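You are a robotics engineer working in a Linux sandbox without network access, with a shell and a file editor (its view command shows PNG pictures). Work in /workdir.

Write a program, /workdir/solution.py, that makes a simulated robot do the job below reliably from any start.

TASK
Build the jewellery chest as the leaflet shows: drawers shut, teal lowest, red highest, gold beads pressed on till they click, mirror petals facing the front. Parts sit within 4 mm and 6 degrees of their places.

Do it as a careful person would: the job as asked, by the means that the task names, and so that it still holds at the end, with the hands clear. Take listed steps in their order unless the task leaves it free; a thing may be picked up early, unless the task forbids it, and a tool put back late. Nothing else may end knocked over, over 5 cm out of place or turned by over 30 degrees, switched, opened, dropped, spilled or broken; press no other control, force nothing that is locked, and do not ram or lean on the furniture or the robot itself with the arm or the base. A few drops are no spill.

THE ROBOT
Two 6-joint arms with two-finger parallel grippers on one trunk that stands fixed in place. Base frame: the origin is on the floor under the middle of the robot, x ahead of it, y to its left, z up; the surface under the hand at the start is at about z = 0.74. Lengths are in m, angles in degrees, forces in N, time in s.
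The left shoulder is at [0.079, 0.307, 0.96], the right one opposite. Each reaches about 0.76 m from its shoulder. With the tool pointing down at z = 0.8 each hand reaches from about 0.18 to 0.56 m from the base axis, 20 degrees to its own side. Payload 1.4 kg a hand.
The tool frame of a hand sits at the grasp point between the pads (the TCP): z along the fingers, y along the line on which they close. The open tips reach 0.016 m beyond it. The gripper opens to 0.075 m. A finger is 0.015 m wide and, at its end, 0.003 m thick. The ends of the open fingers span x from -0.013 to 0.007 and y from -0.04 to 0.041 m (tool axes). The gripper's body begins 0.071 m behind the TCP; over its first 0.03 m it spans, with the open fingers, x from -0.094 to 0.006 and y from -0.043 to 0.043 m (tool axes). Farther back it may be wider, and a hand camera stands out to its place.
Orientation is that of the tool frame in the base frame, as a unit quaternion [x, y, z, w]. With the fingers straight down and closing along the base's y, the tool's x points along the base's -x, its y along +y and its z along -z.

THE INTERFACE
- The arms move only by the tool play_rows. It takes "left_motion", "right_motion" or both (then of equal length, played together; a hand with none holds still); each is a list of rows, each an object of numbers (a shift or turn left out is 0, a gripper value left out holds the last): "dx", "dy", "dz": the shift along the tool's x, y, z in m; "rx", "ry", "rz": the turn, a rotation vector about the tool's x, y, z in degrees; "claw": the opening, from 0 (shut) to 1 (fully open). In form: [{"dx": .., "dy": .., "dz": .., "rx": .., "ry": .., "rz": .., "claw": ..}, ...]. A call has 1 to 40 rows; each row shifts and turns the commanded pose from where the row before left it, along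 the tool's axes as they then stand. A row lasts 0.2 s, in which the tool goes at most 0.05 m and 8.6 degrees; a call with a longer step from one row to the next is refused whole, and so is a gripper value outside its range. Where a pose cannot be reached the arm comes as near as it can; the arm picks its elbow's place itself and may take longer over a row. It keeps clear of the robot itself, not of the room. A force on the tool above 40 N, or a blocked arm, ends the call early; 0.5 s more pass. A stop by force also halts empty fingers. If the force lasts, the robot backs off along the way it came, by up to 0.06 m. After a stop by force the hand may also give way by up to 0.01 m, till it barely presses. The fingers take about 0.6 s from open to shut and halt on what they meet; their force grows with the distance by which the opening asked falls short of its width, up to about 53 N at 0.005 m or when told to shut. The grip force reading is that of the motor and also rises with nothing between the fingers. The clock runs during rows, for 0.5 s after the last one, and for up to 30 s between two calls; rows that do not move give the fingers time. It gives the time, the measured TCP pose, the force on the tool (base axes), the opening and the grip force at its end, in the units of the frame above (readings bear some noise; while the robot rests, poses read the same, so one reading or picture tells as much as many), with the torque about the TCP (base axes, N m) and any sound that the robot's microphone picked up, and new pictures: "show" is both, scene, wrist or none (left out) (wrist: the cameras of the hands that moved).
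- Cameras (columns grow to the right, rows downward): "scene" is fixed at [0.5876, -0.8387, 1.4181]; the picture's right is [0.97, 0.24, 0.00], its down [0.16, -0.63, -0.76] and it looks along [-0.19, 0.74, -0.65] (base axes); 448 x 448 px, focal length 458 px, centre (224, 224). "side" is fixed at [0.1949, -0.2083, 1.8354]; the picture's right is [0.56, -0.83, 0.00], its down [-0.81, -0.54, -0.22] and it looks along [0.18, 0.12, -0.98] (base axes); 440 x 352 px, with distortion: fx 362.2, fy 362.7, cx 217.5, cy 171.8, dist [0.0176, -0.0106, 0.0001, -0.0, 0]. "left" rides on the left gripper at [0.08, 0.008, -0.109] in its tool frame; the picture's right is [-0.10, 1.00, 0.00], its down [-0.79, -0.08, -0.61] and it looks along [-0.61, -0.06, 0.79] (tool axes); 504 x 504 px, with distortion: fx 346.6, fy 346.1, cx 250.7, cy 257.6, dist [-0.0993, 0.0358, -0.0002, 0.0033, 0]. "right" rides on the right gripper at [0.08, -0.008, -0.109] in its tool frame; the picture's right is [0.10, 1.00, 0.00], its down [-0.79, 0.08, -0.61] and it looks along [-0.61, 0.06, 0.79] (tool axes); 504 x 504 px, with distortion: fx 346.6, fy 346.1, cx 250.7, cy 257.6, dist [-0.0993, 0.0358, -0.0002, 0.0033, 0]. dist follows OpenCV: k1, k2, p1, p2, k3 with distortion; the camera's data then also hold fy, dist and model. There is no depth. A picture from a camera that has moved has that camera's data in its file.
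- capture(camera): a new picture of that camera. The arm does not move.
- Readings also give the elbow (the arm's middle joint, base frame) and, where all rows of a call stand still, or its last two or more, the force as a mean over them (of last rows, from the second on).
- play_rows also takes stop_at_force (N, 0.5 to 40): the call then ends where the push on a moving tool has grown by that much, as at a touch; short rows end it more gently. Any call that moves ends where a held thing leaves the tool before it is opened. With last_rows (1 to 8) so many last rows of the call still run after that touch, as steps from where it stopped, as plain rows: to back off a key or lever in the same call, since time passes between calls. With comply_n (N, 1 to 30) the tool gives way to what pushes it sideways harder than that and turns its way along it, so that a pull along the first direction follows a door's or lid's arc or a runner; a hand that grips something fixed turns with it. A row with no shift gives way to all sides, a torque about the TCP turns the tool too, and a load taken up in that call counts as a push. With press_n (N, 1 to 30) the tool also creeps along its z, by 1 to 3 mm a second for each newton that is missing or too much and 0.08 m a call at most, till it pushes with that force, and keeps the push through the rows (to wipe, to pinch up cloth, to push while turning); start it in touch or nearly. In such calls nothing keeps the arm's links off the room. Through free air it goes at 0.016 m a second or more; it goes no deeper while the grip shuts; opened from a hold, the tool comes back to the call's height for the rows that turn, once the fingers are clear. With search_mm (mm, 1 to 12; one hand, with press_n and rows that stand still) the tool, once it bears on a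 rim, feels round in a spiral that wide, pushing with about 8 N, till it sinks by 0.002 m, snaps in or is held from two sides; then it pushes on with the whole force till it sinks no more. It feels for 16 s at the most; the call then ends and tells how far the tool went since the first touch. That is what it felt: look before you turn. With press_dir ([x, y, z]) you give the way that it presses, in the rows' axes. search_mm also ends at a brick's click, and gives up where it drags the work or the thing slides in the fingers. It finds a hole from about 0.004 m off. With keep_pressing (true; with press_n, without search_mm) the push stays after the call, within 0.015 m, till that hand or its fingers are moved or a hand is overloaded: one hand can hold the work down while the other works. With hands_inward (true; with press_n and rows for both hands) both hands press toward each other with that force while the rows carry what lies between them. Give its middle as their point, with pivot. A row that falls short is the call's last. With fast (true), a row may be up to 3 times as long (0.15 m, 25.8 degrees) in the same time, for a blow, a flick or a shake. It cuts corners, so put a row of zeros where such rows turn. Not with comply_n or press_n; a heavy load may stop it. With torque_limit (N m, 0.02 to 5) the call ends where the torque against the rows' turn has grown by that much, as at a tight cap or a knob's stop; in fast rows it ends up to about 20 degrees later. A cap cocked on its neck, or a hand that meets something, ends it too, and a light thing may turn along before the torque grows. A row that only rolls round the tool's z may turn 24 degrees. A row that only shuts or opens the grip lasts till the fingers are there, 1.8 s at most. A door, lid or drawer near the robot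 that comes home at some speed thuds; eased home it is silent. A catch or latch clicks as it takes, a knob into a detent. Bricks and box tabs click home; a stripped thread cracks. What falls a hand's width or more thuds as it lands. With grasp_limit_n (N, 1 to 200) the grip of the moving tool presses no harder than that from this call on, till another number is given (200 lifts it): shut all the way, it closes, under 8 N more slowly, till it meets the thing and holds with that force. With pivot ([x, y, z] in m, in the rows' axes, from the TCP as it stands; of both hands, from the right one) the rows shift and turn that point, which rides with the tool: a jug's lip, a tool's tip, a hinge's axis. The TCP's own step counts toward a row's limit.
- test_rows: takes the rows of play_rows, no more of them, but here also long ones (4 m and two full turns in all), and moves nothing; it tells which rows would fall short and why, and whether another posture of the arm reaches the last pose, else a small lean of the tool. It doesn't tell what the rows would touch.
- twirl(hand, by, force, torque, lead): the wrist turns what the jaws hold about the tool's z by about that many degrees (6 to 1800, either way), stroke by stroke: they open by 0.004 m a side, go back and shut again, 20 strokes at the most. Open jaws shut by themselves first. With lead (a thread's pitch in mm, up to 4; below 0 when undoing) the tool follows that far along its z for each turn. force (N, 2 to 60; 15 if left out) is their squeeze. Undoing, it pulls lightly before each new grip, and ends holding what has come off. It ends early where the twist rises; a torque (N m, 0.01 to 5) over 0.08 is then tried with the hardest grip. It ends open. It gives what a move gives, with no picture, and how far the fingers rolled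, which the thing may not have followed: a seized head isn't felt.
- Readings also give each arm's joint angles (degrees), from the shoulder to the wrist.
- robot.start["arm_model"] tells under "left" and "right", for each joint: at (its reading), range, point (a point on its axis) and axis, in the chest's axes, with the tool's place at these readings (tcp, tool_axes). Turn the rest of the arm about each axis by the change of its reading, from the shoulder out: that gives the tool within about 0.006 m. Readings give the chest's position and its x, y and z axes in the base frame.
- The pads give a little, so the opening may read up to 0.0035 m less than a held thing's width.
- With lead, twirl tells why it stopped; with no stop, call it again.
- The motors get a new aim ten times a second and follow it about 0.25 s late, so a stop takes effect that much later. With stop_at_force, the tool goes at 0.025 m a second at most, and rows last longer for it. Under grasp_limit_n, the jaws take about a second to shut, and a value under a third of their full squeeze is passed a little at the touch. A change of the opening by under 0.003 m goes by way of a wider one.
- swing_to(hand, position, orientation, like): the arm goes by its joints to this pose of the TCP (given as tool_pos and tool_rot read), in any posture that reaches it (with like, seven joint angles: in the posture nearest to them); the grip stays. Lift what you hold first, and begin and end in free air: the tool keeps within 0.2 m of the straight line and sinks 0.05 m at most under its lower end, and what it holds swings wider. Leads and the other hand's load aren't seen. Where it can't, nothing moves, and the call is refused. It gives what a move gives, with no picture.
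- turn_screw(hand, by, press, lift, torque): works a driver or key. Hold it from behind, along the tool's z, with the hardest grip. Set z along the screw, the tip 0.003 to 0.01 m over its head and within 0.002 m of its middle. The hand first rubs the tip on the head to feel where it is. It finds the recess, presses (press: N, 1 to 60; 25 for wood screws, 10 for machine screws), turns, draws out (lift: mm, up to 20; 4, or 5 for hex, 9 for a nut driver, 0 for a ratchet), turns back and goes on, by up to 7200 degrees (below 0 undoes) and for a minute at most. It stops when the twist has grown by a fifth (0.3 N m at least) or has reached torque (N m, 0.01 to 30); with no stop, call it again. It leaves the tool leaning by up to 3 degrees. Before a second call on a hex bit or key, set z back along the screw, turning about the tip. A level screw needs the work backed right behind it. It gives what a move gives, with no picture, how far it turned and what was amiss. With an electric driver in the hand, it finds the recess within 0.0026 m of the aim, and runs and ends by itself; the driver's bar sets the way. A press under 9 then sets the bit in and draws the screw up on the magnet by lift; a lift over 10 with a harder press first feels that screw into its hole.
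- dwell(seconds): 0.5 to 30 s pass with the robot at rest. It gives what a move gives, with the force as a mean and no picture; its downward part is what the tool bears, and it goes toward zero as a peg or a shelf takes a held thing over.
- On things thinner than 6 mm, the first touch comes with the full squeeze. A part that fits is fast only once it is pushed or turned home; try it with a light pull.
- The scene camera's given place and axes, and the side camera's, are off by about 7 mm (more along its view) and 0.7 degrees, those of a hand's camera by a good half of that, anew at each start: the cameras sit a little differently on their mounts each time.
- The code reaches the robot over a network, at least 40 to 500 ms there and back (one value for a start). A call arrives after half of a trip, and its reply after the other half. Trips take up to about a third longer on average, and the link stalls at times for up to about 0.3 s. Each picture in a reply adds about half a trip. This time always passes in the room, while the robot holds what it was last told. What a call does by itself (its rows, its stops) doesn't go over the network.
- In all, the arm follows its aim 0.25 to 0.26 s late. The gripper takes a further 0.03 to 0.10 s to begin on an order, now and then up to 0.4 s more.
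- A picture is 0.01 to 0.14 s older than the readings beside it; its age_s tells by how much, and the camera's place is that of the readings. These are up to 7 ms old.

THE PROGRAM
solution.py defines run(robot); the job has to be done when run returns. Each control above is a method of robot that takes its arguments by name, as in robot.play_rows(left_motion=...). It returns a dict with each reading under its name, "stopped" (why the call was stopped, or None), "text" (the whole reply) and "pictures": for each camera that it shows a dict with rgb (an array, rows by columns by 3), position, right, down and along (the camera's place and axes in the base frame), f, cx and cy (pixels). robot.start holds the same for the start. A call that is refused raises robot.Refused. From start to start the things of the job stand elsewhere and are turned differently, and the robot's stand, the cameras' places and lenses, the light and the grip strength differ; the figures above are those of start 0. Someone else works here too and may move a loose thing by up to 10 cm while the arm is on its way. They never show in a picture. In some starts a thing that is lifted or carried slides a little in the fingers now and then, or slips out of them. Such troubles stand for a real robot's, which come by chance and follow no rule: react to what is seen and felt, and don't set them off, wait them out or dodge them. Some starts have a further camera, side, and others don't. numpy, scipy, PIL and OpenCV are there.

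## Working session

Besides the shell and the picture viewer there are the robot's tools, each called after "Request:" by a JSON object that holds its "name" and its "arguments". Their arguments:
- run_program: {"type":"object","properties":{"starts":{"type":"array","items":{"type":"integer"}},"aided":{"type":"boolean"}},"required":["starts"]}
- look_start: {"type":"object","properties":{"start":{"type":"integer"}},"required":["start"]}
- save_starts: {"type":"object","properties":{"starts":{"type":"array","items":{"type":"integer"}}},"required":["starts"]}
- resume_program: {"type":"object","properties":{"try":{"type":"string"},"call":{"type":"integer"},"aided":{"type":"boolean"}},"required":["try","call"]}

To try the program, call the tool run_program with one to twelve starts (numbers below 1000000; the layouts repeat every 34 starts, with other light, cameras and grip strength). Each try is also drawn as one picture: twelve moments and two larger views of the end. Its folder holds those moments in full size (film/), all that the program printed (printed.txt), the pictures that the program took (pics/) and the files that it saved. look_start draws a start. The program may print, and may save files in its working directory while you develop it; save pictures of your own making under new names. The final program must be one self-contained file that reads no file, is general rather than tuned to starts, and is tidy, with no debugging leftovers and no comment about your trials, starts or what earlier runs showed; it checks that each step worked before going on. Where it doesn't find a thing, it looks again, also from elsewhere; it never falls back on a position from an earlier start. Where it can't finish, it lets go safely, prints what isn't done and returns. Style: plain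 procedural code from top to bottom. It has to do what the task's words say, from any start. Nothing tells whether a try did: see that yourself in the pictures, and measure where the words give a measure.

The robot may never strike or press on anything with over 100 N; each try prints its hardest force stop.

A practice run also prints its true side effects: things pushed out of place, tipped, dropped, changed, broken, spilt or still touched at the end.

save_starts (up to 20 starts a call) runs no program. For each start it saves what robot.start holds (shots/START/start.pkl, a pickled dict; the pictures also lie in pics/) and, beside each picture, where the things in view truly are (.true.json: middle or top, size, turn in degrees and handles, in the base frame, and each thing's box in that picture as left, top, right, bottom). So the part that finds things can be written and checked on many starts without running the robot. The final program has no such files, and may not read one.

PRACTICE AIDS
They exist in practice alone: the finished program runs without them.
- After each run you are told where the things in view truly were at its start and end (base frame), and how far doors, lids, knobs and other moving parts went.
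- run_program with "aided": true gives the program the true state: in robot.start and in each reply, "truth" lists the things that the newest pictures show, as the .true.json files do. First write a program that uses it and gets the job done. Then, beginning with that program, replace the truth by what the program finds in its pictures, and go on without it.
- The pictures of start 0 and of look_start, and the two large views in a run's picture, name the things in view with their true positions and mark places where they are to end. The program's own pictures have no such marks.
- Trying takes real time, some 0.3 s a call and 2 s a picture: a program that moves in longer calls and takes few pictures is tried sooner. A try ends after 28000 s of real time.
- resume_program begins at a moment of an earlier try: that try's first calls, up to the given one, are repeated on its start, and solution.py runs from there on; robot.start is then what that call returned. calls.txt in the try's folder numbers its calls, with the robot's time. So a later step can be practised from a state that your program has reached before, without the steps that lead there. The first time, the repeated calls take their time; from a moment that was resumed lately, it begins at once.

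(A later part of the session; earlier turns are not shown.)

View /workdir/tmp/b1.png

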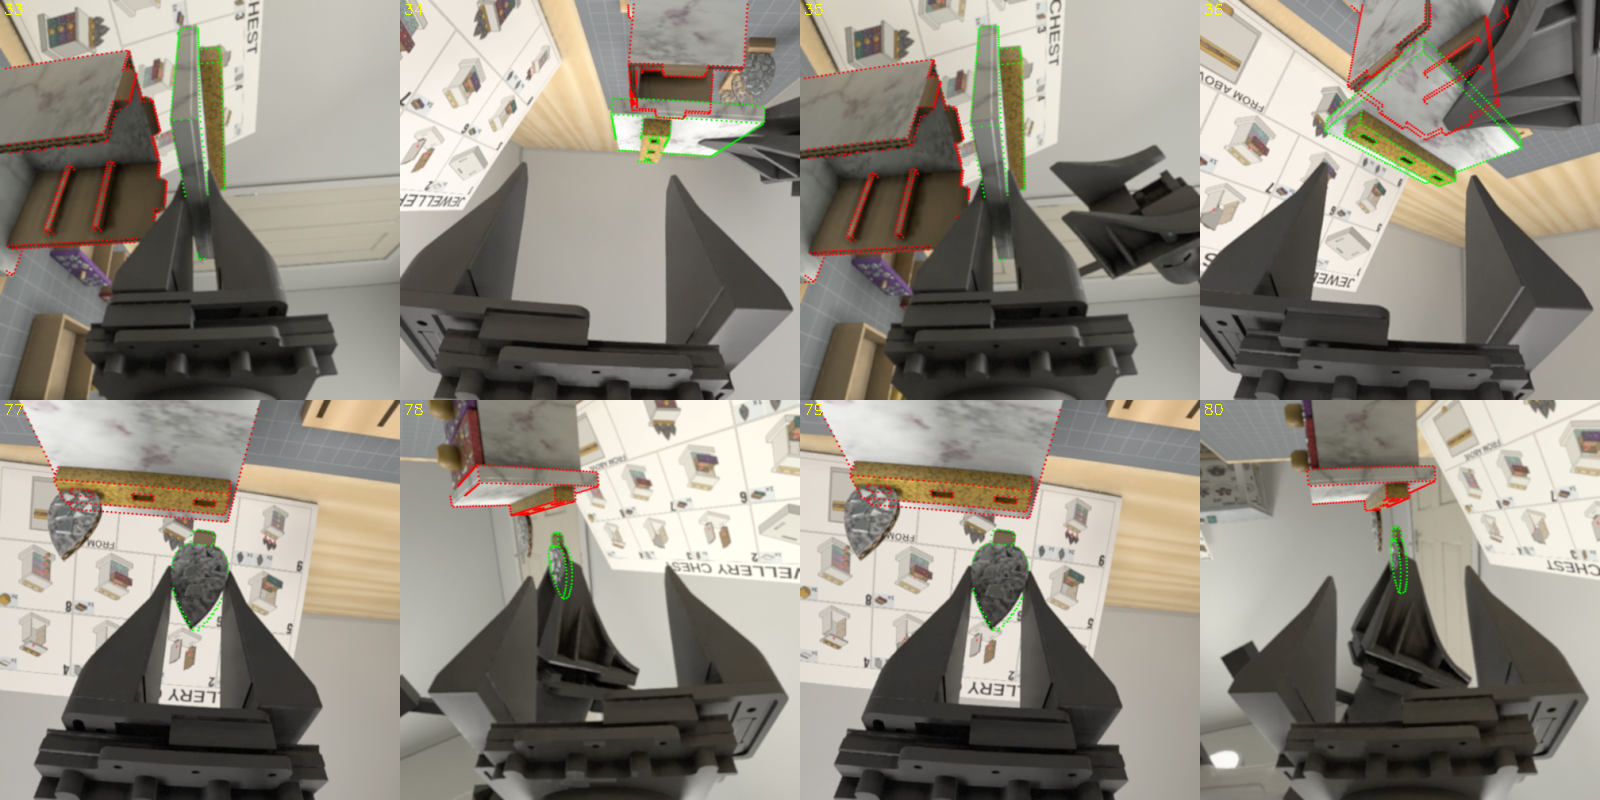

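```bash
cd /workdir && wc -l src/*.py && cat src/f_move.py
```

```text
    86 src/a_geom.py
   127 src/b_arm.py
   122 src/c_view.py
   106 src/d_shape.py
    86 src/e_parts.py
   269 src/f_move.py
   150 src/g_look.py
   129 src/h_fit.py
   154 src/i_find.py
    36 src/j_survey.py
   180 src/k_plan.py
   470 src/l_act.py
    90 src/m_run.py
  2005 total


# ---------------------------------------------------------------- the state of the work

def new_world(robot):
    """A part's pose is in the work frame, or in the tool frame of the hand that holds it.

    A part that is "known" is kept clear of; it is "sure" once it has been seen there."""
    world = {"robot": robot, "chance": np.random.default_rng(0), "snapped": False, "watcher": None,
             "arms": {hand: new_arm(robot.start, hand) for hand in HANDS},
             "parts": {name: {"kind": kind, "shape": SHAPES[kind], "pose": part_pose(place, yaw), "holder": None,
                              "known": name in LAYOUT, "sure": name in ("jig", "plinth"), "fallen": False, "tried": []}
                       for name, (kind, place, yaw) in {**LAYOUT, **STREWN}.items()}}
    note(world, robot.start)
    for arm in world["arms"].values():
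        arm.update(aim=arm["q"], stray=True, bias=np.zeros(6), local=np.eye(4), board=pose((500, 0, 748)))
    return world


def note(world, reply):
    world["reply"] = reply
    on, off = (reply.get("text", "").rfind(sound) for sound in ("snap", "pop"))
    if on != off:
        world["snapped"] = on > off
    for hand, arm in world["arms"].items():
        arm["q"], arm["gap"] = joints_for(arm["foot"], read_pose(reply, hand)), 1000 * reply[hand + "_finger_gap"]
    return reply


def tool_at(arm, q=None):
    """The tool's true pose in the work frame at joint angles as read, by default the present ones."""
    q = arm["q"] if q is None else q
    return forward(arm["local"] @ true_base(arm), q + bend_of(arm, q))[0]


def joints_to(arm, T):
    """The joint readings at which the tool truly is at T."""
    q = joints_for(arm["local"] @ true_base(arm), T)
    return q - bend_of(arm, q - bend_of(arm, q))


def joint_margin(arm, q):
    """Degrees to the nearest joint limit, by the readings or truly, or to a wrist too near the first axis."""
    margins = [np.minimum(each - LIMITS[:, 0], LIMITS[:, 1] - each).min(-1) for each in (q, q + bend_of(arm, q))]
    return np.min(margins + [(reach_of(q) - 110) / 5], 0)


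def pose_of(world, name):
    part = world["parts"][name]
    return part["pose"] if part["holder"] is None else tool_at(world["arms"][part["holder"]]) @ part["pose"]


def held_by(world, hand):
    return [name for name, part in world["parts"].items() if part["holder"] == hand]


def part_bodies(world, but=()):
    return [(part["shape"], pose_of(world, name)) for name, part in world["parts"].items() if part["known"] and name not in but]


def between_arms(world):
    return np.mean([true_base(arm)[:3, 3] for arm in world["arms"].values()], 0)


def obstacles(world, but=()):
    return [(TABLE, np.eye(4)), (TRUNK, pose(between_arms(world)))] + part_bodies(world, but)


def hand_bodies(T, gap):
    return [(PALM, T)] + [(FINGERS[side], T @ pose(Y * side * gap / 2)) for side in (-1, 1)] + [(MOUNT, T)]


def arm_bodies(arm, q=None, gap=None, as_read=False):
    q = arm["q"] if q is None else q
    tool, links = forward(arm["foot"], q) if as_read else forward(arm["local"] @ true_base(arm), q + bend_of(arm, q))
    return hand_bodies(tool, arm["gap"] if gap is None else gap) + [(FOREARM, links[..., 2, :, :]), (WRIST, links[..., 3, :, :])]


def skin_of(bodies, stride=1):
    return np.concatenate([apply(T, shape["skin"][::stride]) for shape, T in bodies], -2)


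def guarded(arm, q, enough, stride):
    """How far these postures are from where the robot's own guard, going by the readings, keeps the hand off its trunk."""
    tool, trunk = forward(arm["foot"], q)[0], [(TRUNK, pose(arm["foot"][:3, 3] * (1, 0, 1)))]
    return np.min([clearance(apply(tool, shape["skin"][::2 * stride]), trunk, enough + margin).min(-1) - margin
                   for shape, margin in ((PALM, 18), (MOUNT, 8))], 0)


def room(arm, q, gap, bodies, load=(), enough=30, stride=1):
    """How clear of the bodies the arm and its load stay, for each of these postures; a stride makes it a quick guess."""
    own = arm_bodies(arm, q, gap)
    tool, corners = own[0][1], np.vstack([apply(T, shape["corners"]) for shape, T in bodies])[::stride]
    spare = [clearance(skin_of(own + [(shape, tool @ T) for shape, T in load], stride), bodies, enough).min(-1),
             clearance(apply(inverse(tool), corners), hand_bodies(np.eye(4), gap) + list(load), enough).min(-1)]
    return np.min(spare + [guarded(arm, q, enough, stride) for shape, _ in bodies if shape is TRUNK], 0)


def leeway(arm, q, other, other_q, enough=30, stride=1):
    """How far these postures are from where the robot's own guard, going by the readings, parts the arms."""
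    own, others = arm_bodies(arm, q, as_read=True), arm_bodies(other, other_q, as_read=True)
    return np.minimum(clearance(skin_of(own, stride), others[4:], enough + 15).min(-1),
                      clearance(skin_of(own[4:], stride), others[:3], enough + 15).min(-1)) - 15


def free_room(world, hand, q, gap, **fineness):
    """How clear of everything, the other arm included, this arm and what it holds stay."""
    arm, other, held = world["arms"][hand], world["arms"][OTHER[hand]], held_by(world, hand)
    load = [(world["parts"][name]["shape"], world["parts"][name]["pose"]) for name in held]
    return np.min([room(arm, q, gap, obstacles(world, held) + arm_bodies(other), load, **fineness),
                   leeway(arm, q, other, other["q"], **fineness), reach_of(q) - 100], 0)


# ---------------------------------------------------------------- moving

# By this much each joint's command has to lead before the joint follows.  An arm's "aim" is its
# command in joint angles, and its "bias" the lead that it needs besides, against its weight.
FRICTION = np.array([0.2, 0.5, 0.6, 0.6, 0.4, 0.4])


def paced(arm, corners, speed):
    """Joint angles row by row along a path in joint space, easing in and out; speed in mm a row, for all legs or for each."""
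    dense = np.vstack([np.linspace(a, b, 12, endpoint=False) for a, b in zip(corners[:-1], corners[1:])] + [corners[-1]])
    poses = forward(arm["foot"], dense)[0]
    steps = difference(poses[1:], poses[:-1])
    spans = np.maximum(length(steps[:, :3]), 5.5 * length(steps[:, 3:])).reshape(-1, 12)
    rows = np.r_[0, np.cumsum(spans / np.reshape(speed, (-1, 1)) + 1e-9)]
    count = int(np.ceil(rows[-1])) + (2 if rows[-1] > 2 else 0)
    shares = np.cumsum(np.minimum(np.minimum(np.arange(count), np.arange(count)[::-1]) + 1, 3))
    return np.stack([np.interp(shares / shares[-1] * rows[-1], rows, column) for column in dense.T], 1)


def play(world, hand, aims, claw=None, **options):
    """Commands these joint angles, one a row.  Tells whether all rows were played."""
    arm = world["arms"][hand]
    for first in range(0, len(aims), 40):
        chunk = np.array(aims[first:first + 40])
        poses = forward(arm["foot"], np.vstack([arm["aim"], chunk]))[0]
        rows = [dict(zip(("dx", "dy", "dz", "rx", "ry", "rz"), map(float, np.r_[step[:3, 3] / 1000, turn_of(step)])))
                for step in inverse(poses[:-1]) @ poses[1:]]
        if claw is not None:
            rows[0]["claw"] = float(np.clip(claw / 75, 0, 1))
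        try:
            reply = note(world, world["robot"].play_rows(**{hand + "_motion": rows}, **options))
        except world["robot"].Refused:
            return False
        if reply["stopped"] or "short by" in reply["text"]:
            arm["aim"], arm["stray"] = arm["q"] + (0 if "measured one" in reply["text"] else arm["bias"]), True
            return False
        arm["aim"] = chunk[-1]
    return True


def set_claw(world, hand, gap):
    play(world, hand, [world["arms"][hand]["aim"]] * 3, gap)


def resync(world, hand):
    """Sets the commanded pose anew to where the hand is; for free air only."""
    arm = world["arms"][hand]
    T = forward(arm["foot"], arm["q"])[0]
    try:
        reply = world["robot"].swing_to(hand=hand, position=(T[:3, 3] / 1000).tolist(), like=world["reply"][hand + "_joint angles"],
                                        orientation=Rotation.from_matrix(T[:3, :3]).as_quat().tolist())
    except world["robot"].Refused:
        return
    arm["aim"], arm["stray"] = arm["q"], False
    note(world, reply)


def glide(world, hand, T, speed=10):
    """Moves the tool straight to T, leading each joint by its friction."""
    arm = world["arms"][hand]
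    way = joints_to(arm, nudged(tool_at(arm), np.linspace(0, 1, 7)[:, None] * difference(T, tool_at(arm))))
    lead = arm["bias"] + FRICTION * np.clip(np.diff(way, axis=0) / 0.02, -1, 1)
    return play(world, hand, paced(arm, np.vstack([arm["aim"], way[0] + lead[0], way[1:] + lead]), speed))


def stroke(world, hand, T, way, back, beyond=0.0):
    """Draws back from T and comes forward along the way, so that each joint stops from a known side."""
    arm = world["arms"][hand]
    start, end = joints_to(arm, shifted(T, np.outer([-back, beyond], way)))
    lead = FRICTION * np.where(end - start > -0.02, 1, -1)
    drawn = paced(arm, np.array([arm["aim"], start + arm["bias"] - 1.8 * lead]), 14)
    forth = np.linspace(start, end, 2 + int((back + beyond) / 6)) + arm["bias"] + lead
    return play(world, hand, np.vstack([drawn, drawn[-1], forth]))


def arrive(world, hand, T, way, back, within):
    """Strokes up to T until the tool stops that near it, learning the arm's bias meanwhile.  Backs off if blocked."""
    arm = world["arms"][hand]
    bias = arm["bias"]
    for gain, blocked in ((1.0, 15), (0.7, 7), (0.6, 6), (0.5, 6), (0.5, 6)):
        if not stroke(world, hand, T, way, back):
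            return False
        miss = difference(tool_at(arm), T)
        if length(miss[:3]) > blocked:
            arm["bias"] = 0.7 * bias
            glide(world, hand, shifted(tool_at(arm), -back * way))
            return False
        close = length(miss[:3]) < within and length(miss[3:]) < 0.8
        arm["bias"] = arm["bias"] + (0.5 if close else gain) * np.clip(joints_to(arm, T) - arm["q"], -2, 2)
        if close:
            break
    return length(miss[:3]) < 2 * within + 1


def within_limits(q):
    return np.clip(q, LIMITS[:, 0] + 5, LIMITS[:, 1] - 5)


def way_out(world, hand, q, gap):
    """Postures that lead from this one, in short steps, away from what is near."""
    arm, way, spare = world["arms"][hand], [q], free_room(world, hand, q[None], gap, enough=70, stride=2)[0]
    while spare < 55 and len(way) < 8:
        shifts = max(20, 0.8 * spare) * unit(world["chance"].normal(size=(30, 3)) + 0.3 * Z)
        tried = within_limits(joints_to(arm, shifted(tool_at(arm, way[-1]), shifts)))
        found = free_room(world, hand, tried, gap, enough=70, stride=3)
        best = np.argmax(found + 0.15 * shifts[:, 2])
        if found[best] < spare - 3:
            break
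        way, spare = way + [tried[best]], found[best]
    return np.array(way)


def detour(world, hand, ends, gap):
    """Corners of a way between two postures that keeps well clear of things."""
    out, back = (way_out(world, hand, q, gap) for q in ends)
    sizes = np.linspace(0, 40, 36)
    swerves = sizes[:, None] * (world["chance"].normal(size=(36, 6)) * (0.3, 0.5, 0.6, 0.6, 0.3, 0.3) + (0, -0.8, 0.2, 0.4, 0, 0))
    middles = within_limits(np.linspace(out[-1], back[-1], 6)[[1, 4], None] + swerves)
    ways = np.vstack([np.linspace(out[-1], middles[0], 6)[1:], np.linspace(*middles, 10)[1:-1], np.linspace(middles[1], back[-1], 6)[:-1]])
    best = np.argmax(free_room(world, hand, ways, gap, enough=55, stride=7).min(0) - sizes / 3)
    return np.vstack([out, middles[:, best], back[::-1]])


def travel(world, hand, goal, claw=None):
    """Takes the arm through free air to these joint angles, the more slowly the nearer it comes to things."""
    arm = world["arms"][hand]
    gap, ends = max(arm["gap"], claw or 0), np.array([arm["q"], goal])
    for wanted, growth in ((45, 0.3), (30, 0.15), (25, 0.1), (18, 0.05), (12, 0.03), (10, 0.02), (8, 0.01), (8, 0.01)):
        way = np.vstack([ends[0], paced(arm, ends if wanted > 40 else detour(world, hand, ends, gap), 14)])
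        spare = free_room(world, hand, way, gap, enough=75, stride=2)
        from_ends = length(tool_at(arm, way)[:, None, :3, 3] - tool_at(arm, ends)[:, :3, 3])
        at_ends = spare[[0, -1]] - np.clip(0.35 * spare[[0, -1]], 1.5, 6)
        if (spare > np.minimum(wanted, (at_ends + growth * from_ends).min(1))).all():
            break
    else:
        return False
    if arm["stray"] and spare[0] > 15:
        resync(world, hand)
    arm["local"] = np.eye(4)
    speed = np.clip(ndimage.minimum_filter1d(spare, 3)[1:] / 1.7 - 2, 6, 42)
    rows = paced(arm, np.vstack([arm["aim"], way[1:] + arm["bias"]]), speed)
    return play(world, hand, np.vstack([rows, rows[-1]]), claw)


def park(world, hand):
    rest = np.array([20 if hand == "left" else -20, -15, 0, 75, 0, 0.0])
    return np.abs(world["arms"][hand]["q"] - rest).max() < 4 or travel(world, hand, rest)


def make_way(world, hand, postures):
    """Parks the other arm unless it is well out of this one's way to the postures."""
    arm, other = world["arms"][hand], world["arms"][OTHER[hand]]
    way = np.vstack([np.linspace(arm["q"], postures[0], 9), postures])
    load = [(world["parts"][name]["shape"], world["parts"][name]["pose"]) for name in held_by(world, hand)]
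    spare = np.minimum(room(arm, way, 75, arm_bodies(other), load, 50, 2), leeway(arm, way, other, other["q"], 50, 2))
    return (spare[:3].min() > spare[0] - 3 and spare[3:].min() > 45) or park(world, OTHER[hand])
```

```bash
cd /workdir && cat src/l_act.py
```

```text
# ---------------------------------------------------------------- taking hold

def doubt_at(T, doubt, point):
    """Restates a doubt about nudges of T, in its own axes, for nudges about the point in the outer axes."""
    R = T[:3, :3]
    A = np.hstack([np.vstack([R, 0 * R]), twists(T[None, :3, 3], R.T, point)])
    return A @ doubt @ A.T


def ray_doubt(view, point, across, along):
    """A doubt about a shift of the point, across and along the view's ray to it."""
    ray = unit(point - view["pose"][:3, 3])
    return np.pad(across ** 2 * np.eye(3) + (along ** 2 - across ** 2) * np.outer(ray, ray), (0, 3))


def see_held(world, views, name, slip, astray):
    """Corrects a held part's place in its hand by the views.  Tells whether it showed in them.

    It may have slid and turned on the pads by `slip`, and the hand itself may be `astray` (mm and degrees)."""
    part = world["parts"][name]
    tool, T = tool_at(world["arms"][part["holder"]]), pose_of(world, name)
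    sights = [(view, screens_in(world, view, [name])) for view in views]
    if part["kind"] == "bead":
        # A bead's outline tells little of its distance: the first view places it across its ray, the second along that.
        seen, support = fit_bodies(sights[:1], [(part["shape"], T)], ray_doubt(views[0], T[:3, 3], max(1.5, astray), 0.3))
        for sight in sights[1:]:
            closer, shown = fit_bodies([sight], [(part["shape"], seen)], ray_doubt(views[0], T[:3, 3], 0.5, 2.5))
            seen = closer if shown > 0.5 else seen
    else:
        spread = np.hypot((slip, 0.3, slip, 0.7, slip, 0.7), np.repeat((astray, astray / 3), 3))
        seen, support = fit_bodies(sights, [(part["shape"], T)], doubt_at(tool, np.diag(spread ** 2), T[:3, 3]))
    if support > 0.5:
        part["pose"] = inverse(tool) @ seen
    return support > 0.5


def still_held(world, name):
    """Whether the fingers still close on the part.  If not, it has to be looked for below them."""
    part = world["parts"][name]
    if part["holder"] and abs(world["arms"][part["holder"]]["gap"] - part["gap"]) > max(1.5, 0.25 * part["gap"]):
        part.update(pose=pose(pose_of(world, name)[:3, 3] * (1, 1, 0)), holder=None, known=False, sure=False, fallen=True)
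    return part["holder"] is not None


def relax(world, hand):
    """Takes the load off the arm."""
    arm = world["arms"][hand]
    play(world, hand, paced(arm, np.array([arm["aim"], arm["q"] + arm["bias"]]), 20))


def let_go(world, hand, opening, sidestep=0):
    """Opens the fingers and draws them back, and by the sidestep away from the camera's side."""
    relax(world, hand)
    for name in held_by(world, hand):
        world["parts"][name].update(pose=pose_of(world, name), holder=None)
    set_claw(world, hand, opening)
    glide(world, hand, tool_at(world["arms"][hand]) @ BACK_OFF @ pose(-sidestep * X))


def grip(world, name, step, opening):
    """Closes in on the part and shuts the fingers, which centre it.  Tells whether it is between them."""
    hand, part, arm = step["hand"], world["parts"][name], world["arms"][step["hand"]]
    T, broad = pose_of(world, name) @ step["grasp"], part["kind"] in ("side", "back", "top")
    # On a drawer's wall the fingers keep away from its front till the last moment, lest they drag it.
    sidestep = 5 * (step["width"] < 4)
    if arrive(world, hand, T @ pose(-sidestep * X), T[:3, 2], 14, 2 if broad and step["width"] < 25 else 1.2):
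        if sidestep:
            glide(world, hand, T)
        # Where there is little to pinch, the fingers are first laid on the board, or on the shoulders beside a tab.
        elif apply(T, 16 * Z)[2] < 3.6 and part["kind"] != "bead":
            glide(world, hand, shifted(T, -5 * Z))
        elif broad and step["width"] > 25 and step["grasp"][2, 3] > 50:
            glide(world, hand, shifted(T, -4 * pose_of(world, name)[:3, 2]))
        miss = difference(inverse(tool_at(arm)) @ T, np.eye(4)) * (1, 0, 1, 0, 1, 0)
        set_claw(world, hand, 0)
        if max(step["width"] - 4, 1) < arm["gap"] < step["width"] + 3:
            part.update(pose=nudged(np.eye(4), miss) @ inverse(step["grasp"]), holder=hand, gap=arm["gap"])
            return True
    let_go(world, hand, opening, sidestep)
    return False


def close_up(world, hand, T, opening):
    """Brings the open hand to a pose from which it can close in on T, and takes a picture there."""
    arm, ready = world["arms"][hand], T @ BACK_OFF
    if travel(world, hand, joints_to(arm, ready), opening) and arrive(world, hand, ready @ pose(6 * Z), T[:3, 2], 6, 3):
        return look(world, hand)
    return None


def pick(world, name, step):
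    hand, part, arm = step["hand"], world["parts"][name], world["arms"][step["hand"]]
    part["pose"], T = step["pick"], step["pick"] @ step["grasp"]
    q = joints_to(arm, np.stack([T @ BACK_OFF, T]))
    opening = opening_at(arm, q, step["width"], obstacles(world, [name]))[0]
    view = make_way(world, hand, q) and close_up(world, hand, T, opening)
    doubt = spread_doubt(part, 1.5, 0.7, 2 if part["kind"] == "top" else 0.7, 1.5) * (1 + 2 * part["fallen"])
    seen, support, _ = refit(world, view, name, doubt) if view else (None, 0, 0)
    if support < (0.57 if part["kind"] == "top" else 0.5):
        part["sure"] = False
        return False
    part["pose"] = seen
    return grip(world, name, step, opening) and glide(world, hand, shifted(tool_at(arm), step["out"])) and still_held(world, name)


def plannable(world, name, job, T):
    """Whether the part could be taken to its goal if it lay at T."""
    part = {**world["parts"][name], "pose": T, "holder": None, "fallen": True, "tried": []}
    steps = plan({**world, "parts": {**world["parts"], name: part}}, name, job)
    return steps is not None and "put" in steps[-1]


def set_down(world, name, job=None):
    """Lays a held part on a free patch of the board, as upright as the hand allows and so that the job can go on from there."""
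    part, chance, count = world["parts"][name], world["chance"], 40000
    hand, arm, shape = part["holder"], world["arms"][part["holder"]], part["shape"]
    R = hand_turns(chance, (-100, 100), (-40, 90), (-115, 115), count)
    laid = pose(chance.uniform((-160, -370, 0), (60, 370, 0), (count, 3)), R @ part["pose"][:3, :3])
    laid[:, 2, 3] = 1.5 - apply(laid, shape["corners"])[..., 2].min(1)
    ups = (np.array(resting_poses(shape))[:, None] @ spins_of(part["kind"]))[..., 2, :3].reshape(-1, 3)
    up, T = ups[(laid[:, 2, :3] @ ups.T).argmax(1)], laid @ inverse(part["pose"])
    leaning = (laid[:, :3, :3] @ up[..., None])[..., 0]
    tilt = np.degrees(np.arccos(np.minimum(leaning[:, 2:], 1))) * unit(cross(leaning, Z) + 1e-9)
    q = joints_to(arm, np.stack([shifted(T, 35 * Z), T, T @ BACK_OFF]))
    cost = posture_cost(arm, q) + length(tilt) / 3 - 8 * up[:, 2] + np.abs(laid[:, 0, 3] + 80) / 100
    cost[skin_of(hand_bodies(T, arm["gap"] + 14), 12)[..., 2].min(1) < 1.5] = np.inf
    others, choices = part_bodies(world, [name]), []
    for i in [i for i in np.argsort(cost)[:600] if cost[i] < np.inf]:
        if (len(choices) < 6 and room(arm, q[:2, i], arm["gap"], others, [(shape, part["pose"])]).min() > 25
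                and room(arm, q[:, i], arm["gap"] + 14, obstacles(world, [name])).min() > 1.2):
            landed = nudged(laid[i], np.r_[0, 0, 0, tilt[i]])
            choices.append(i)
            if job is None or plannable(world, name, job, shifted(landed, -apply(landed, shape["corners"])[:, 2].min() * Z)):
                choices = [i] + choices
                break
    for i in choices[:3]:
        if make_way(world, hand, q[:, i]) and travel(world, hand, q[0, i]):
            arrive(world, hand, shifted(T[i], 8 * Z), -Z, 8, 2)
            glide(world, hand, T[i])
            break
    let_go(world, hand, arm["gap"] + 14)
    part.update(sure=False, fallen=True, tried=[])


def drag(world, name, job):
    """Draws a part that cannot be pinched where it lies into the open, under the shut fingertips."""
    part, chance, bodies = world["parts"][name], world["chance"], obstacles(world, [name])
    shape, shifts = part["shape"], chance.uniform(-100, 100, (200, 3)) * (1, 1, 0)
    moved = apply(part["pose"], shape["skin"][::5]) + np.linspace(0, 1, 8)[:, None, None, None] * shifts[:, None]
    spare = clearance(moved, part_bodies(world, [name]), 70).min(-1)
    free = (spare > np.minimum(spare[0], 3) - 0.7).all(0) & (np.abs(moved[-1, ..., :2] - BOARD_MIDDLE) < BOARD_HALF).all((1, 2))
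    shifts = shifts[free][np.argsort(-spare[-1, free])]
    shifts = sorted(shifts[:10], key=lambda shift: not plannable(world, name, job, shifted(part["pose"], shift))) + list(shifts[10:30])
    spots = apply(part["pose"], shape["faces"][shape["faces"][:, 1] @ part["pose"][2, :3] > 0.85, 0])
    spots = spots[np.argsort(length(spots - apply(part["pose"], centre_of(shape))) - 3 * spots[:, 2])[:25]]
    for shift in shifts if len(spots) else []:
        T = pose(chance.choice(spots, 600), hand_turns(chance, (-130, 130), (-20, 40), (-20, 20), 600)) @ pose(-16 * Z)
        for hand, arm in world["arms"].items():
            q = joints_to(arm, shifted(T, np.array([30 * Z, 2 * Z, 2 * Z + shift / 2, 2 * Z + shift, 30 * Z + shift])[:, None]))
            cost = posture_cost(arm, q) + length(T[:, :3, 3] + 16 * T[:, :3, 2] - spots[0]) / 10
            for i in [i for i in np.argsort(cost)[:25] if cost[i] < np.inf]:
                if room(arm, q[:, i], 0, bodies).min() > 3 and make_way(world, hand, q[:, i]) and travel(world, hand, q[0, i], 0):
                    arrive(world, hand, shifted(T[i], 12 * Z), -Z, 8, 2)
                    bias, arm["bias"] = arm["bias"], arm["bias"] + joints_to(arm, shifted(T[i], -12 * Z)) - joints_to(arm, T[i])
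                    done = glide(world, hand, T[i]) and glide(world, hand, shifted(T[i], shift), 6)
                    arm["bias"] = bias
                    glide(world, hand, shifted(tool_at(arm), 35 * Z))
                    part.update(pose=shifted(part["pose"], shift * done), sure=False, fallen=True)
                    return True
    return False


def look_aslant(world, hand, T):
    """A picture of what the fingers would pinch at T, from one side."""
    arm, swings = world["arms"][hand], world["chance"].uniform((-55, -25, -25), (55, 25, 25), (300, 3))
    q = joints_to(arm, T @ pose(R=turn(swings)) @ pose(-Z * world["chance"].uniform(55, 100, (300, 1))))
    cost = posture_cost(arm, q[None]) + np.abs(np.abs(swings[:, 0]) - 40) / 4 + length(swings[:, 1:]) / 20
    for i in np.argsort(cost)[:40]:
        if cost[i] < 9 and free_room(world, hand, q[[i]], 75)[0] > 22:
            return look(world, hand) if travel(world, hand, q[i], 75) else None
    return None


def hand_over(world, name, step):
    """The taker looks at the part from the side, then from where it closes in."""
    taker, giver = step["hand"], world["arms"][OTHER[step["hand"]]]
    if not (make_way(world, giver["name"], step["meeting"][None]) and travel(world, giver["name"], step["meeting"]) and still_held(world, name)):
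        return False
    view = look_aslant(world, taker, pose_of(world, name) @ step["grasp"])
    seen = view and still_held(world, name) and see_held(world, [view], name, 5, 1.5)
    view = still_held(world, name) and close_up(world, taker, pose_of(world, name) @ step["grasp"], step["width"] + 26)
    if not (view and still_held(world, name) and (see_held(world, [view], name, 1 if seen else 4, 1.8) or seen)):
        return False
    width = giver["gap"]
    if not grip(world, name, step, step["width"] + 26):
        return False
    let_go(world, giver["name"], width + 22)
    return still_held(world, name)


# ---------------------------------------------------------------- fitting parts together

def anchor(world, view, names, play):
    """Moves the view so that these parts show where they are taken to stand.  Tells whether they showed."""
    bodies = [(world["parts"][name]["shape"], world["parts"][name]["pose"]) for name in names]
    T = bodies[0][1]
    doubt = np.diag(play) ** 2 + doubt_at(pose(view["pose"][:3, 3]), view["doubt"], T[:3, 3])
    seen, support = fit_bodies([(view, screens_in(world, view, names))], bodies, doubt)
    if support > 0.45:
        place_view(world, view, T @ inverse(seen) @ view["pose"])
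    return support > 0.45


def sight_peg(world, view, job):
    """Moves the view across its ray so that the peg for a bead shows just where it is taken to be."""
    T = pose_of(world, job["on"][0])
    seen, support = fit_bodies([(view, screens_in(world, view, job["on"]))], [(PEG, T)], ray_doubt(view, job["mouth"], 1.3, 0))
    if support > 0.5:
        place_view(world, view, T @ inverse(seen) @ view["pose"])


def take_aim(world, name, job, goal):
    """Measures the held part against its place, with its own hand's camera and with the other one.

    The other hand looks from two sides if the first does not see the place, and stays to watch if it is out of the way."""
    part = world["parts"][name]
    hand, arm, other = part["holder"], world["arms"][part["holder"]], world["arms"][OTHER[part["holder"]]]
    targets = [outline_near(world, names, job["mouth"]) for names in ([name], job["on"])]
    own, wishes = look(world, hand), {"athwart": job["way"] / 2, "along": tool_at(arm)[:3, 1]}
    anchored = anchor(world, own, job["on"], job["play"])
    if anchored and job["snaps"]:
        sight_peg(world, own, job)
    views, watch = [own] if anchored else [], None
    for _ in range(3):
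        if len(views) < 2:
            watch = look_at(world, OTHER[hand], targets, steep=35, distance=180, wanted=28, **wishes)
            if watch and anchor(world, watch, job["on"], job["play"]):
                views.append(watch)
                wishes = {"athwart": 1.3 * unit(job["mouth"] - watch["pose"][:3, 3])}
    seen = views and still_held(world, name) and see_held(world, views, name, 2.5 * len(views), 0.7 if anchored else 2.5)
    T = goal @ inverse(part["pose"]) if seen else tool_at(arm)
    q = joints_to(arm, np.stack([T, T @ BACK_OFF, shifted(T, -job["entry"] * job["way"])]))
    stays = watch and min(room(arm, q, arm["gap"] + 22, arm_bodies(other)).min() - 5, leeway(arm, q, other, other["q"]).min()) > 12
    world["watcher"] = OTHER[hand] if stays else None
    return (stays or park(world, OTHER[hand])) and seen


def rub(world, hand, way, ease):
    """Moves the command once round a small circle about the way, rocking the tool, and eases the push by so many mm."""
    arm = world["arms"][hand]
    radii = turn(np.arange(0, 361, 45)[:, None] * way) @ np.roll(way, 1)
    steps = np.vstack([np.c_[4 * radii, 0.8 * cross(way, radii)], np.zeros(6)]) - np.r_[ease * way, 0, 0, 0]
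    play(world, hand, arm["aim"] + joints_to(arm, nudged(tool_at(arm), steps)) - joints_to(arm, tool_at(arm)))


def peck(world, name, job, goal, scatter):
    """Sets the part lightly against its place and rubs it about there, again and again, till it enters.  Tells whether it did."""
    part, way = world["parts"][name], job["way"]
    hand, arm = part["holder"], world["arms"][part["holder"]]
    touching = shifted(goal, job["lift"] * Z - job["entry"] * way)
    tip = apply(inverse(touching), job["mouth"])
    for offset in scatter:
        T = shifted(touching, offset) @ inverse(part["pose"])
        if not (stroke(world, hand, T, way, 6, job["throat"] + 3.5) and still_held(world, name)):
            return world["snapped"]
        miss = apply(pose_of(world, name), tip) - job["mouth"] - offset
        if miss @ way < job["throat"] and not world["snapped"]:
            rub(world, hand, way, -3)
        reached = apply(pose_of(world, name), tip) - job["mouth"]
        if world["snapped"] or reached @ way > job["throat"]:
            return world["snapped"] or length(cross(reached, way)) < (3 if job["snaps"] else 4.5)
        arm["bias"] = arm["bias"] + 0.5 * (joints_to(arm, shifted(T, miss @ way * way - miss)) - joints_to(arm, T))
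    return False


def shove(world, hand, way, distance, most):
    """Pushes the tool so far along the way, leading it by up to `most` and steering it back onto its line.

    It stops at a snap, and well short of the force that would slide the board."""
    arm = world["arms"][hand]
    start, steer, lead, gone, snapped = tool_at(arm), np.zeros(6), 5.0, 0.0, world["snapped"]
    for _ in range(60):
        on_line = shifted(start, gone * way)
        steer = np.clip(steer + 0.4 * (joints_to(arm, on_line) - arm["q"]), -4, 4)
        along = joints_to(arm, shifted(on_line, way)) - joints_to(arm, on_line)
        aim = joints_to(arm, on_line) + lead * along + FRICTION * np.sign(along) + arm["bias"] + steer
        played = play(world, hand, paced(arm, np.array([arm["aim"], aim]), 12))
        before, gone = gone, (tool_at(arm) - start)[:3, 3] @ way
        hard = lead >= most or (lead > 5 and world["reply"][hand + "_contact_force"] @ way < -10)
        if not played or world["snapped"] > snapped or gone > distance or (hard and gone < before + 0.7):
            break
        lead = min(lead + 3.5 * (not hard), most) if gone < before + 2 else max(lead - 1, 5)
    return gone


def steady(world, hand, pushing):
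    """Leans this hand's shut fingers on the top, so that the other hand does not tip the chest as it pushes on to a pose.

    Tells whether it does."""
    arm, other = world["arms"][hand], world["arms"][OTHER[hand]]
    pushed = joints_to(other, pushing)
    bodies = arm_bodies(other) + arm_bodies(other, pushed)
    spots = apply(pose_of(world, "top"), world["chance"].uniform((-30, -45, 13), (-10, 45, 13), (30000, 3)))
    T = pose(spots, hand_turns(world["chance"], (-100, 100), (0, 80), (-115, 115), len(spots))) @ pose(-16 * Z)
    q = joints_to(arm, np.stack([shifted(T, 30 * Z), T]))
    cost = posture_cost(arm, q) + 3 * np.arccos(-T[:, 2, 2]) + length(q[0] - arm["q"]) / 100
    usable = np.nonzero(cost < np.inf)[0][:800]
    crowded = 45 - room(arm, q[1, usable], 0, bodies, enough=45, stride=5) if len(usable) else 0
    for i in usable[np.argsort(cost[usable] + crowded / 3)][:60]:
        if min(free_room(world, hand, q[:1, i], 0)[0] - 20, room(arm, q[1:, i], 0, obstacles(world, ["top"]))[0] - 5,
               room(arm, q[1:, i], 0, bodies)[0] - 18, leeway(arm, q[1:, i], other, pushed)[0] - 15) > 0:
            world["watcher"] = None
            set_claw(world, hand, 0)
            if not (travel(world, hand, q[0, i]) and arrive(world, hand, shifted(T[i], 14 * Z), -Z, 8, 3)):
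                return False
            shove(world, hand, -Z, 25, 20)
            return True
    return False


def ease_off(world, hand, steadied):
    """Ends a push, and then lifts the other hand if it steadied the chest."""
    relax(world, hand)
    if steadied:
        glide(world, OTHER[hand], shifted(tool_at(world["arms"][OTHER[hand]]), 35 * Z))


def stop_short(world, name, job, goal):
    """How far short of home a part is let go: a drawer where the hand still clears the chest.  None if that is too far out."""
    if not job["short"]:
        return 0
    part, shorts = world["parts"][name], np.arange(15, 39)
    arm = world["arms"][part["holder"]]
    q = joints_to(arm, shifted(goal, -shorts[:, None] * job["way"]) @ inverse(part["pose"]))
    spare = np.minimum(room(arm, q, arm["gap"] + 8, obstacles(world, [name])), joint_margin(arm, q) + 2)
    clear = spare > np.interp(shorts, (25, 35), (5, 2))
    return shorts[clear.argmax()] if clear.any() else None


def drive(world, name, job, goal, short):
    """Pushes a part that has entered on till it is so far short of home, and rubs it free where it sticks.

    Tells whether it got far enough in to stay there by itself."""
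    hand, way = world["parts"][name]["holder"], job["way"]
    for _ in range(3):
        if world["snapped"] or not still_held(world, name):
            break
        left = (goal - pose_of(world, name))[:3, 3] @ way - short
        left -= shove(world, hand, way, max(left, 0) + 8 if job["snaps"] else left + 2 * (not short), job["most"])
        if world["snapped"] or (left < 2.5 and not job["snaps"]):
            break
        rub(world, hand, way, 0)
    if job["snaps"]:
        return world["snapped"]
    return still_held(world, name) and (goal - pose_of(world, name))[:3, 3] @ way < (40 if short else job["entry"] / 2)


def put(world, name, job, goal):
    """Takes the held part to its place and lets it go there.  It stays in the hand if it does not go in."""
    part, way = world["parts"][name], job["way"]
    hand, arm = part["holder"], world["arms"][part["holder"]]
    near = shifted(goal, 4 * job["lift"] * Z - (job["entry"] + 6) * way)
    hover = shifted(near, job["aside"] - (HOVER - 6) * way)
    q = joints_to(arm, np.stack([hover, goal]) @ inverse(part["pose"]))
    if not (make_way(world, hand, q) and travel(world, hand, q[0])):
        return False
    for spread in (0.3, 0.8, 1.3):
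        if not (still_held(world, name) and arrive(world, hand, hover @ inverse(part["pose"]), way, 6, 3)):
            return False
        if not take_aim(world, name, job, goal):
            continue
        short = stop_short(world, name, job, goal)
        if short is None:
            return False
        scatter = cross(way, world["chance"].normal(size=(4, 3))) * np.linspace(0, 2 * spread, 4)[:, None]
        steadied = job["tips"] and steady(world, OTHER[hand], goal @ inverse(part["pose"]))
        if steadied:
            camera, view = tool_at(arm) @ camera_seat(arm), look(world, hand)
            place_view(world, view, camera)
            sight_peg(world, view, job)
        entered = (arrive(world, hand, near @ inverse(part["pose"]), way, 8, 1.2) and peck(world, name, job, goal, scatter)
                   and drive(world, name, job, goal, short))
        ease_off(world, hand, steadied)
        if entered:
            q = joints_to(arm, np.stack([tool_at(arm), tool_at(arm) @ BACK_OFF]))
            let_go(world, hand, opening_at(arm, q, arm["gap"], obstacles(world, [name]))[0], 8 * (short > 0))
            return True
        if part["holder"]:
            glide(world, hand, shifted(tool_at(arm), ((hover - pose_of(world, name))[:3, 3] @ way) * way))
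        if job["snaps"]:
            # A bead that is drawn off its peg may draw the drawer out.
            job["play"] = (6,) + job["play"][1:]
    return False


def pressing_pose(world, name, job, short):
    """The hand that best presses a part home from so far short, and the pose at which that ends."""
    way, bodies, (spot, gap) = job["way"], obstacles(world, [name]), job["push"]
    yaw, pitch = (each.ravel() for each in np.meshgrid(np.arange(-45, 46, 15), np.arange(0, 91, 5)))
    R = hand_turn(yaw, pitch)
    tips = apply(pose(R=R), box((-5, 6.3), (-gap / 2 - 1, gap / 2 + 1), (16,)))
    foremost = R @ (0.5, 0, 16)
    foremost += ((tips @ way).max(1) - foremost @ way)[:, None] * way
    T, best = pose(apply(job["goal"], spot) - foremost, R), (np.inf, None, None)
    for hand, arm in world["arms"].items():
        q = joints_to(arm, np.stack([T, shifted(T, -short * way), shifted(T, -(short + 28) * way)]))
        cost = posture_cost(arm, q) + np.where(R[:, :, 2] @ way > 0.6, 6 * (1 - R[:, :, 2] @ way), np.inf) + np.abs(yaw) / 15
        for i in [i for i in np.argsort(cost)[:40] if cost[i] < np.inf]:
            total = cost[i] + crowding(room(arm, q[:, i], gap, bodies).min())
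            if total < best[0]:
                best = total, hand, T[i]
    return best[1:]


def press(world, name, job):
    """Pushes a part that has entered its place the rest of the way, with the fingertips on a spot of it."""
    part, way, (spot, gap) = world["parts"][name], job["way"], job["push"]
    rest = apply(job["goal"], spot) - apply(part["pose"], spot)
    short, droop = (job["goal"] - part["pose"])[:3, 3] @ way, rest[2] * (rest[2] > 2.5)
    hand, T = pressing_pose(world, name, job, short)
    if hand is None:
        return False
    arm, ready, world["watcher"] = world["arms"][hand], shifted(T, -(short + 17) * way), None
    q = joints_to(arm, np.stack([ready, T]))
    if not (make_way(world, hand, q) and travel(world, hand, q[0], gap)):
        return False
    arrive(world, hand, ready, way, 6, 2)
    look(world, hand)
    if arrive(world, hand, shifted(ready, 12 * way - droop * Z), way, 8, 1.5):
        steadied = job["tips"] and steady(world, OTHER[hand], T)
        if droop:
            # A drawer that droops jams unless its front is lifted on the way.
            shove(world, hand, unit(way + 0.4 * Z), 2.7 * droop, job["most"])
        for _ in range(3):
            shove(world, hand, way, (T - tool_at(arm))[:3, 3] @ way + 3 + 3 * job["snaps"], job["most"])
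            left = (T - tool_at(arm))[:3, 3] @ way
            if left < 4:
                break
            rub(world, hand, way, 0)
        part["pose"] = shifted(job["goal"], -np.clip(left, 1, max(short, 1)) * way)
        ease_off(world, hand, steadied)
    glide(world, hand, shifted(tool_at(arm), -min(35, short + 20) * way))
    return True


def inspect(world, name, job, goal):
    """How far short of its goal a part that was let go sits, or None if it does not show on the way there."""
    part, way = world["parts"][name], job["way"]
    part["pose"] = shifted(goal, -max((goal - part["pose"])[:3, 3] @ way, 0) * way)
    # A drawer that stands out may droop.
    droop, out = unit(np.array([0, 0, -0.72, 0, -1, 0])), (job["short"] > 0) * (goal - part["pose"])[0, 3]
    doubt = spread_doubt(part, 0.7, 0.7, 1.2, 1.2) + (out / 9) ** 2 * np.outer(droop, droop)
    doubt[:3, :3] += 3.5 ** 2 * np.outer(way, way)
    hands = sorted(HANDS, key=lambda hand: length(tool_at(world["arms"][hand])[:3, 3] - job["mouth"]))
    for hand in [None] * bool(world["watcher"]) + hands:
        if hand is None:
            view = look(world, world["watcher"])
        else:
            targets = [outline_near(world, names, job["mouth"]) for names in ([name], job["against"])]
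            view = look_at(world, hand, targets, steep=35, athwart=way, along=goal[:3, 1])
        if view and (anchor(world, view, job["against"], job["play"]) or view["placed"]):
            seen, support, _ = refit(world, view, name, doubt)
            miss = difference(seen, goal)
            miss -= np.clip(miss @ droop, 0, out / 3.5) * droop
            if support > 0.45 and length(cross(miss[:3], way)) < 3.5 and length(miss[3:]) < 5.5:
                part["pose"] = seen
                return -miss[:3] @ way
    return None
```

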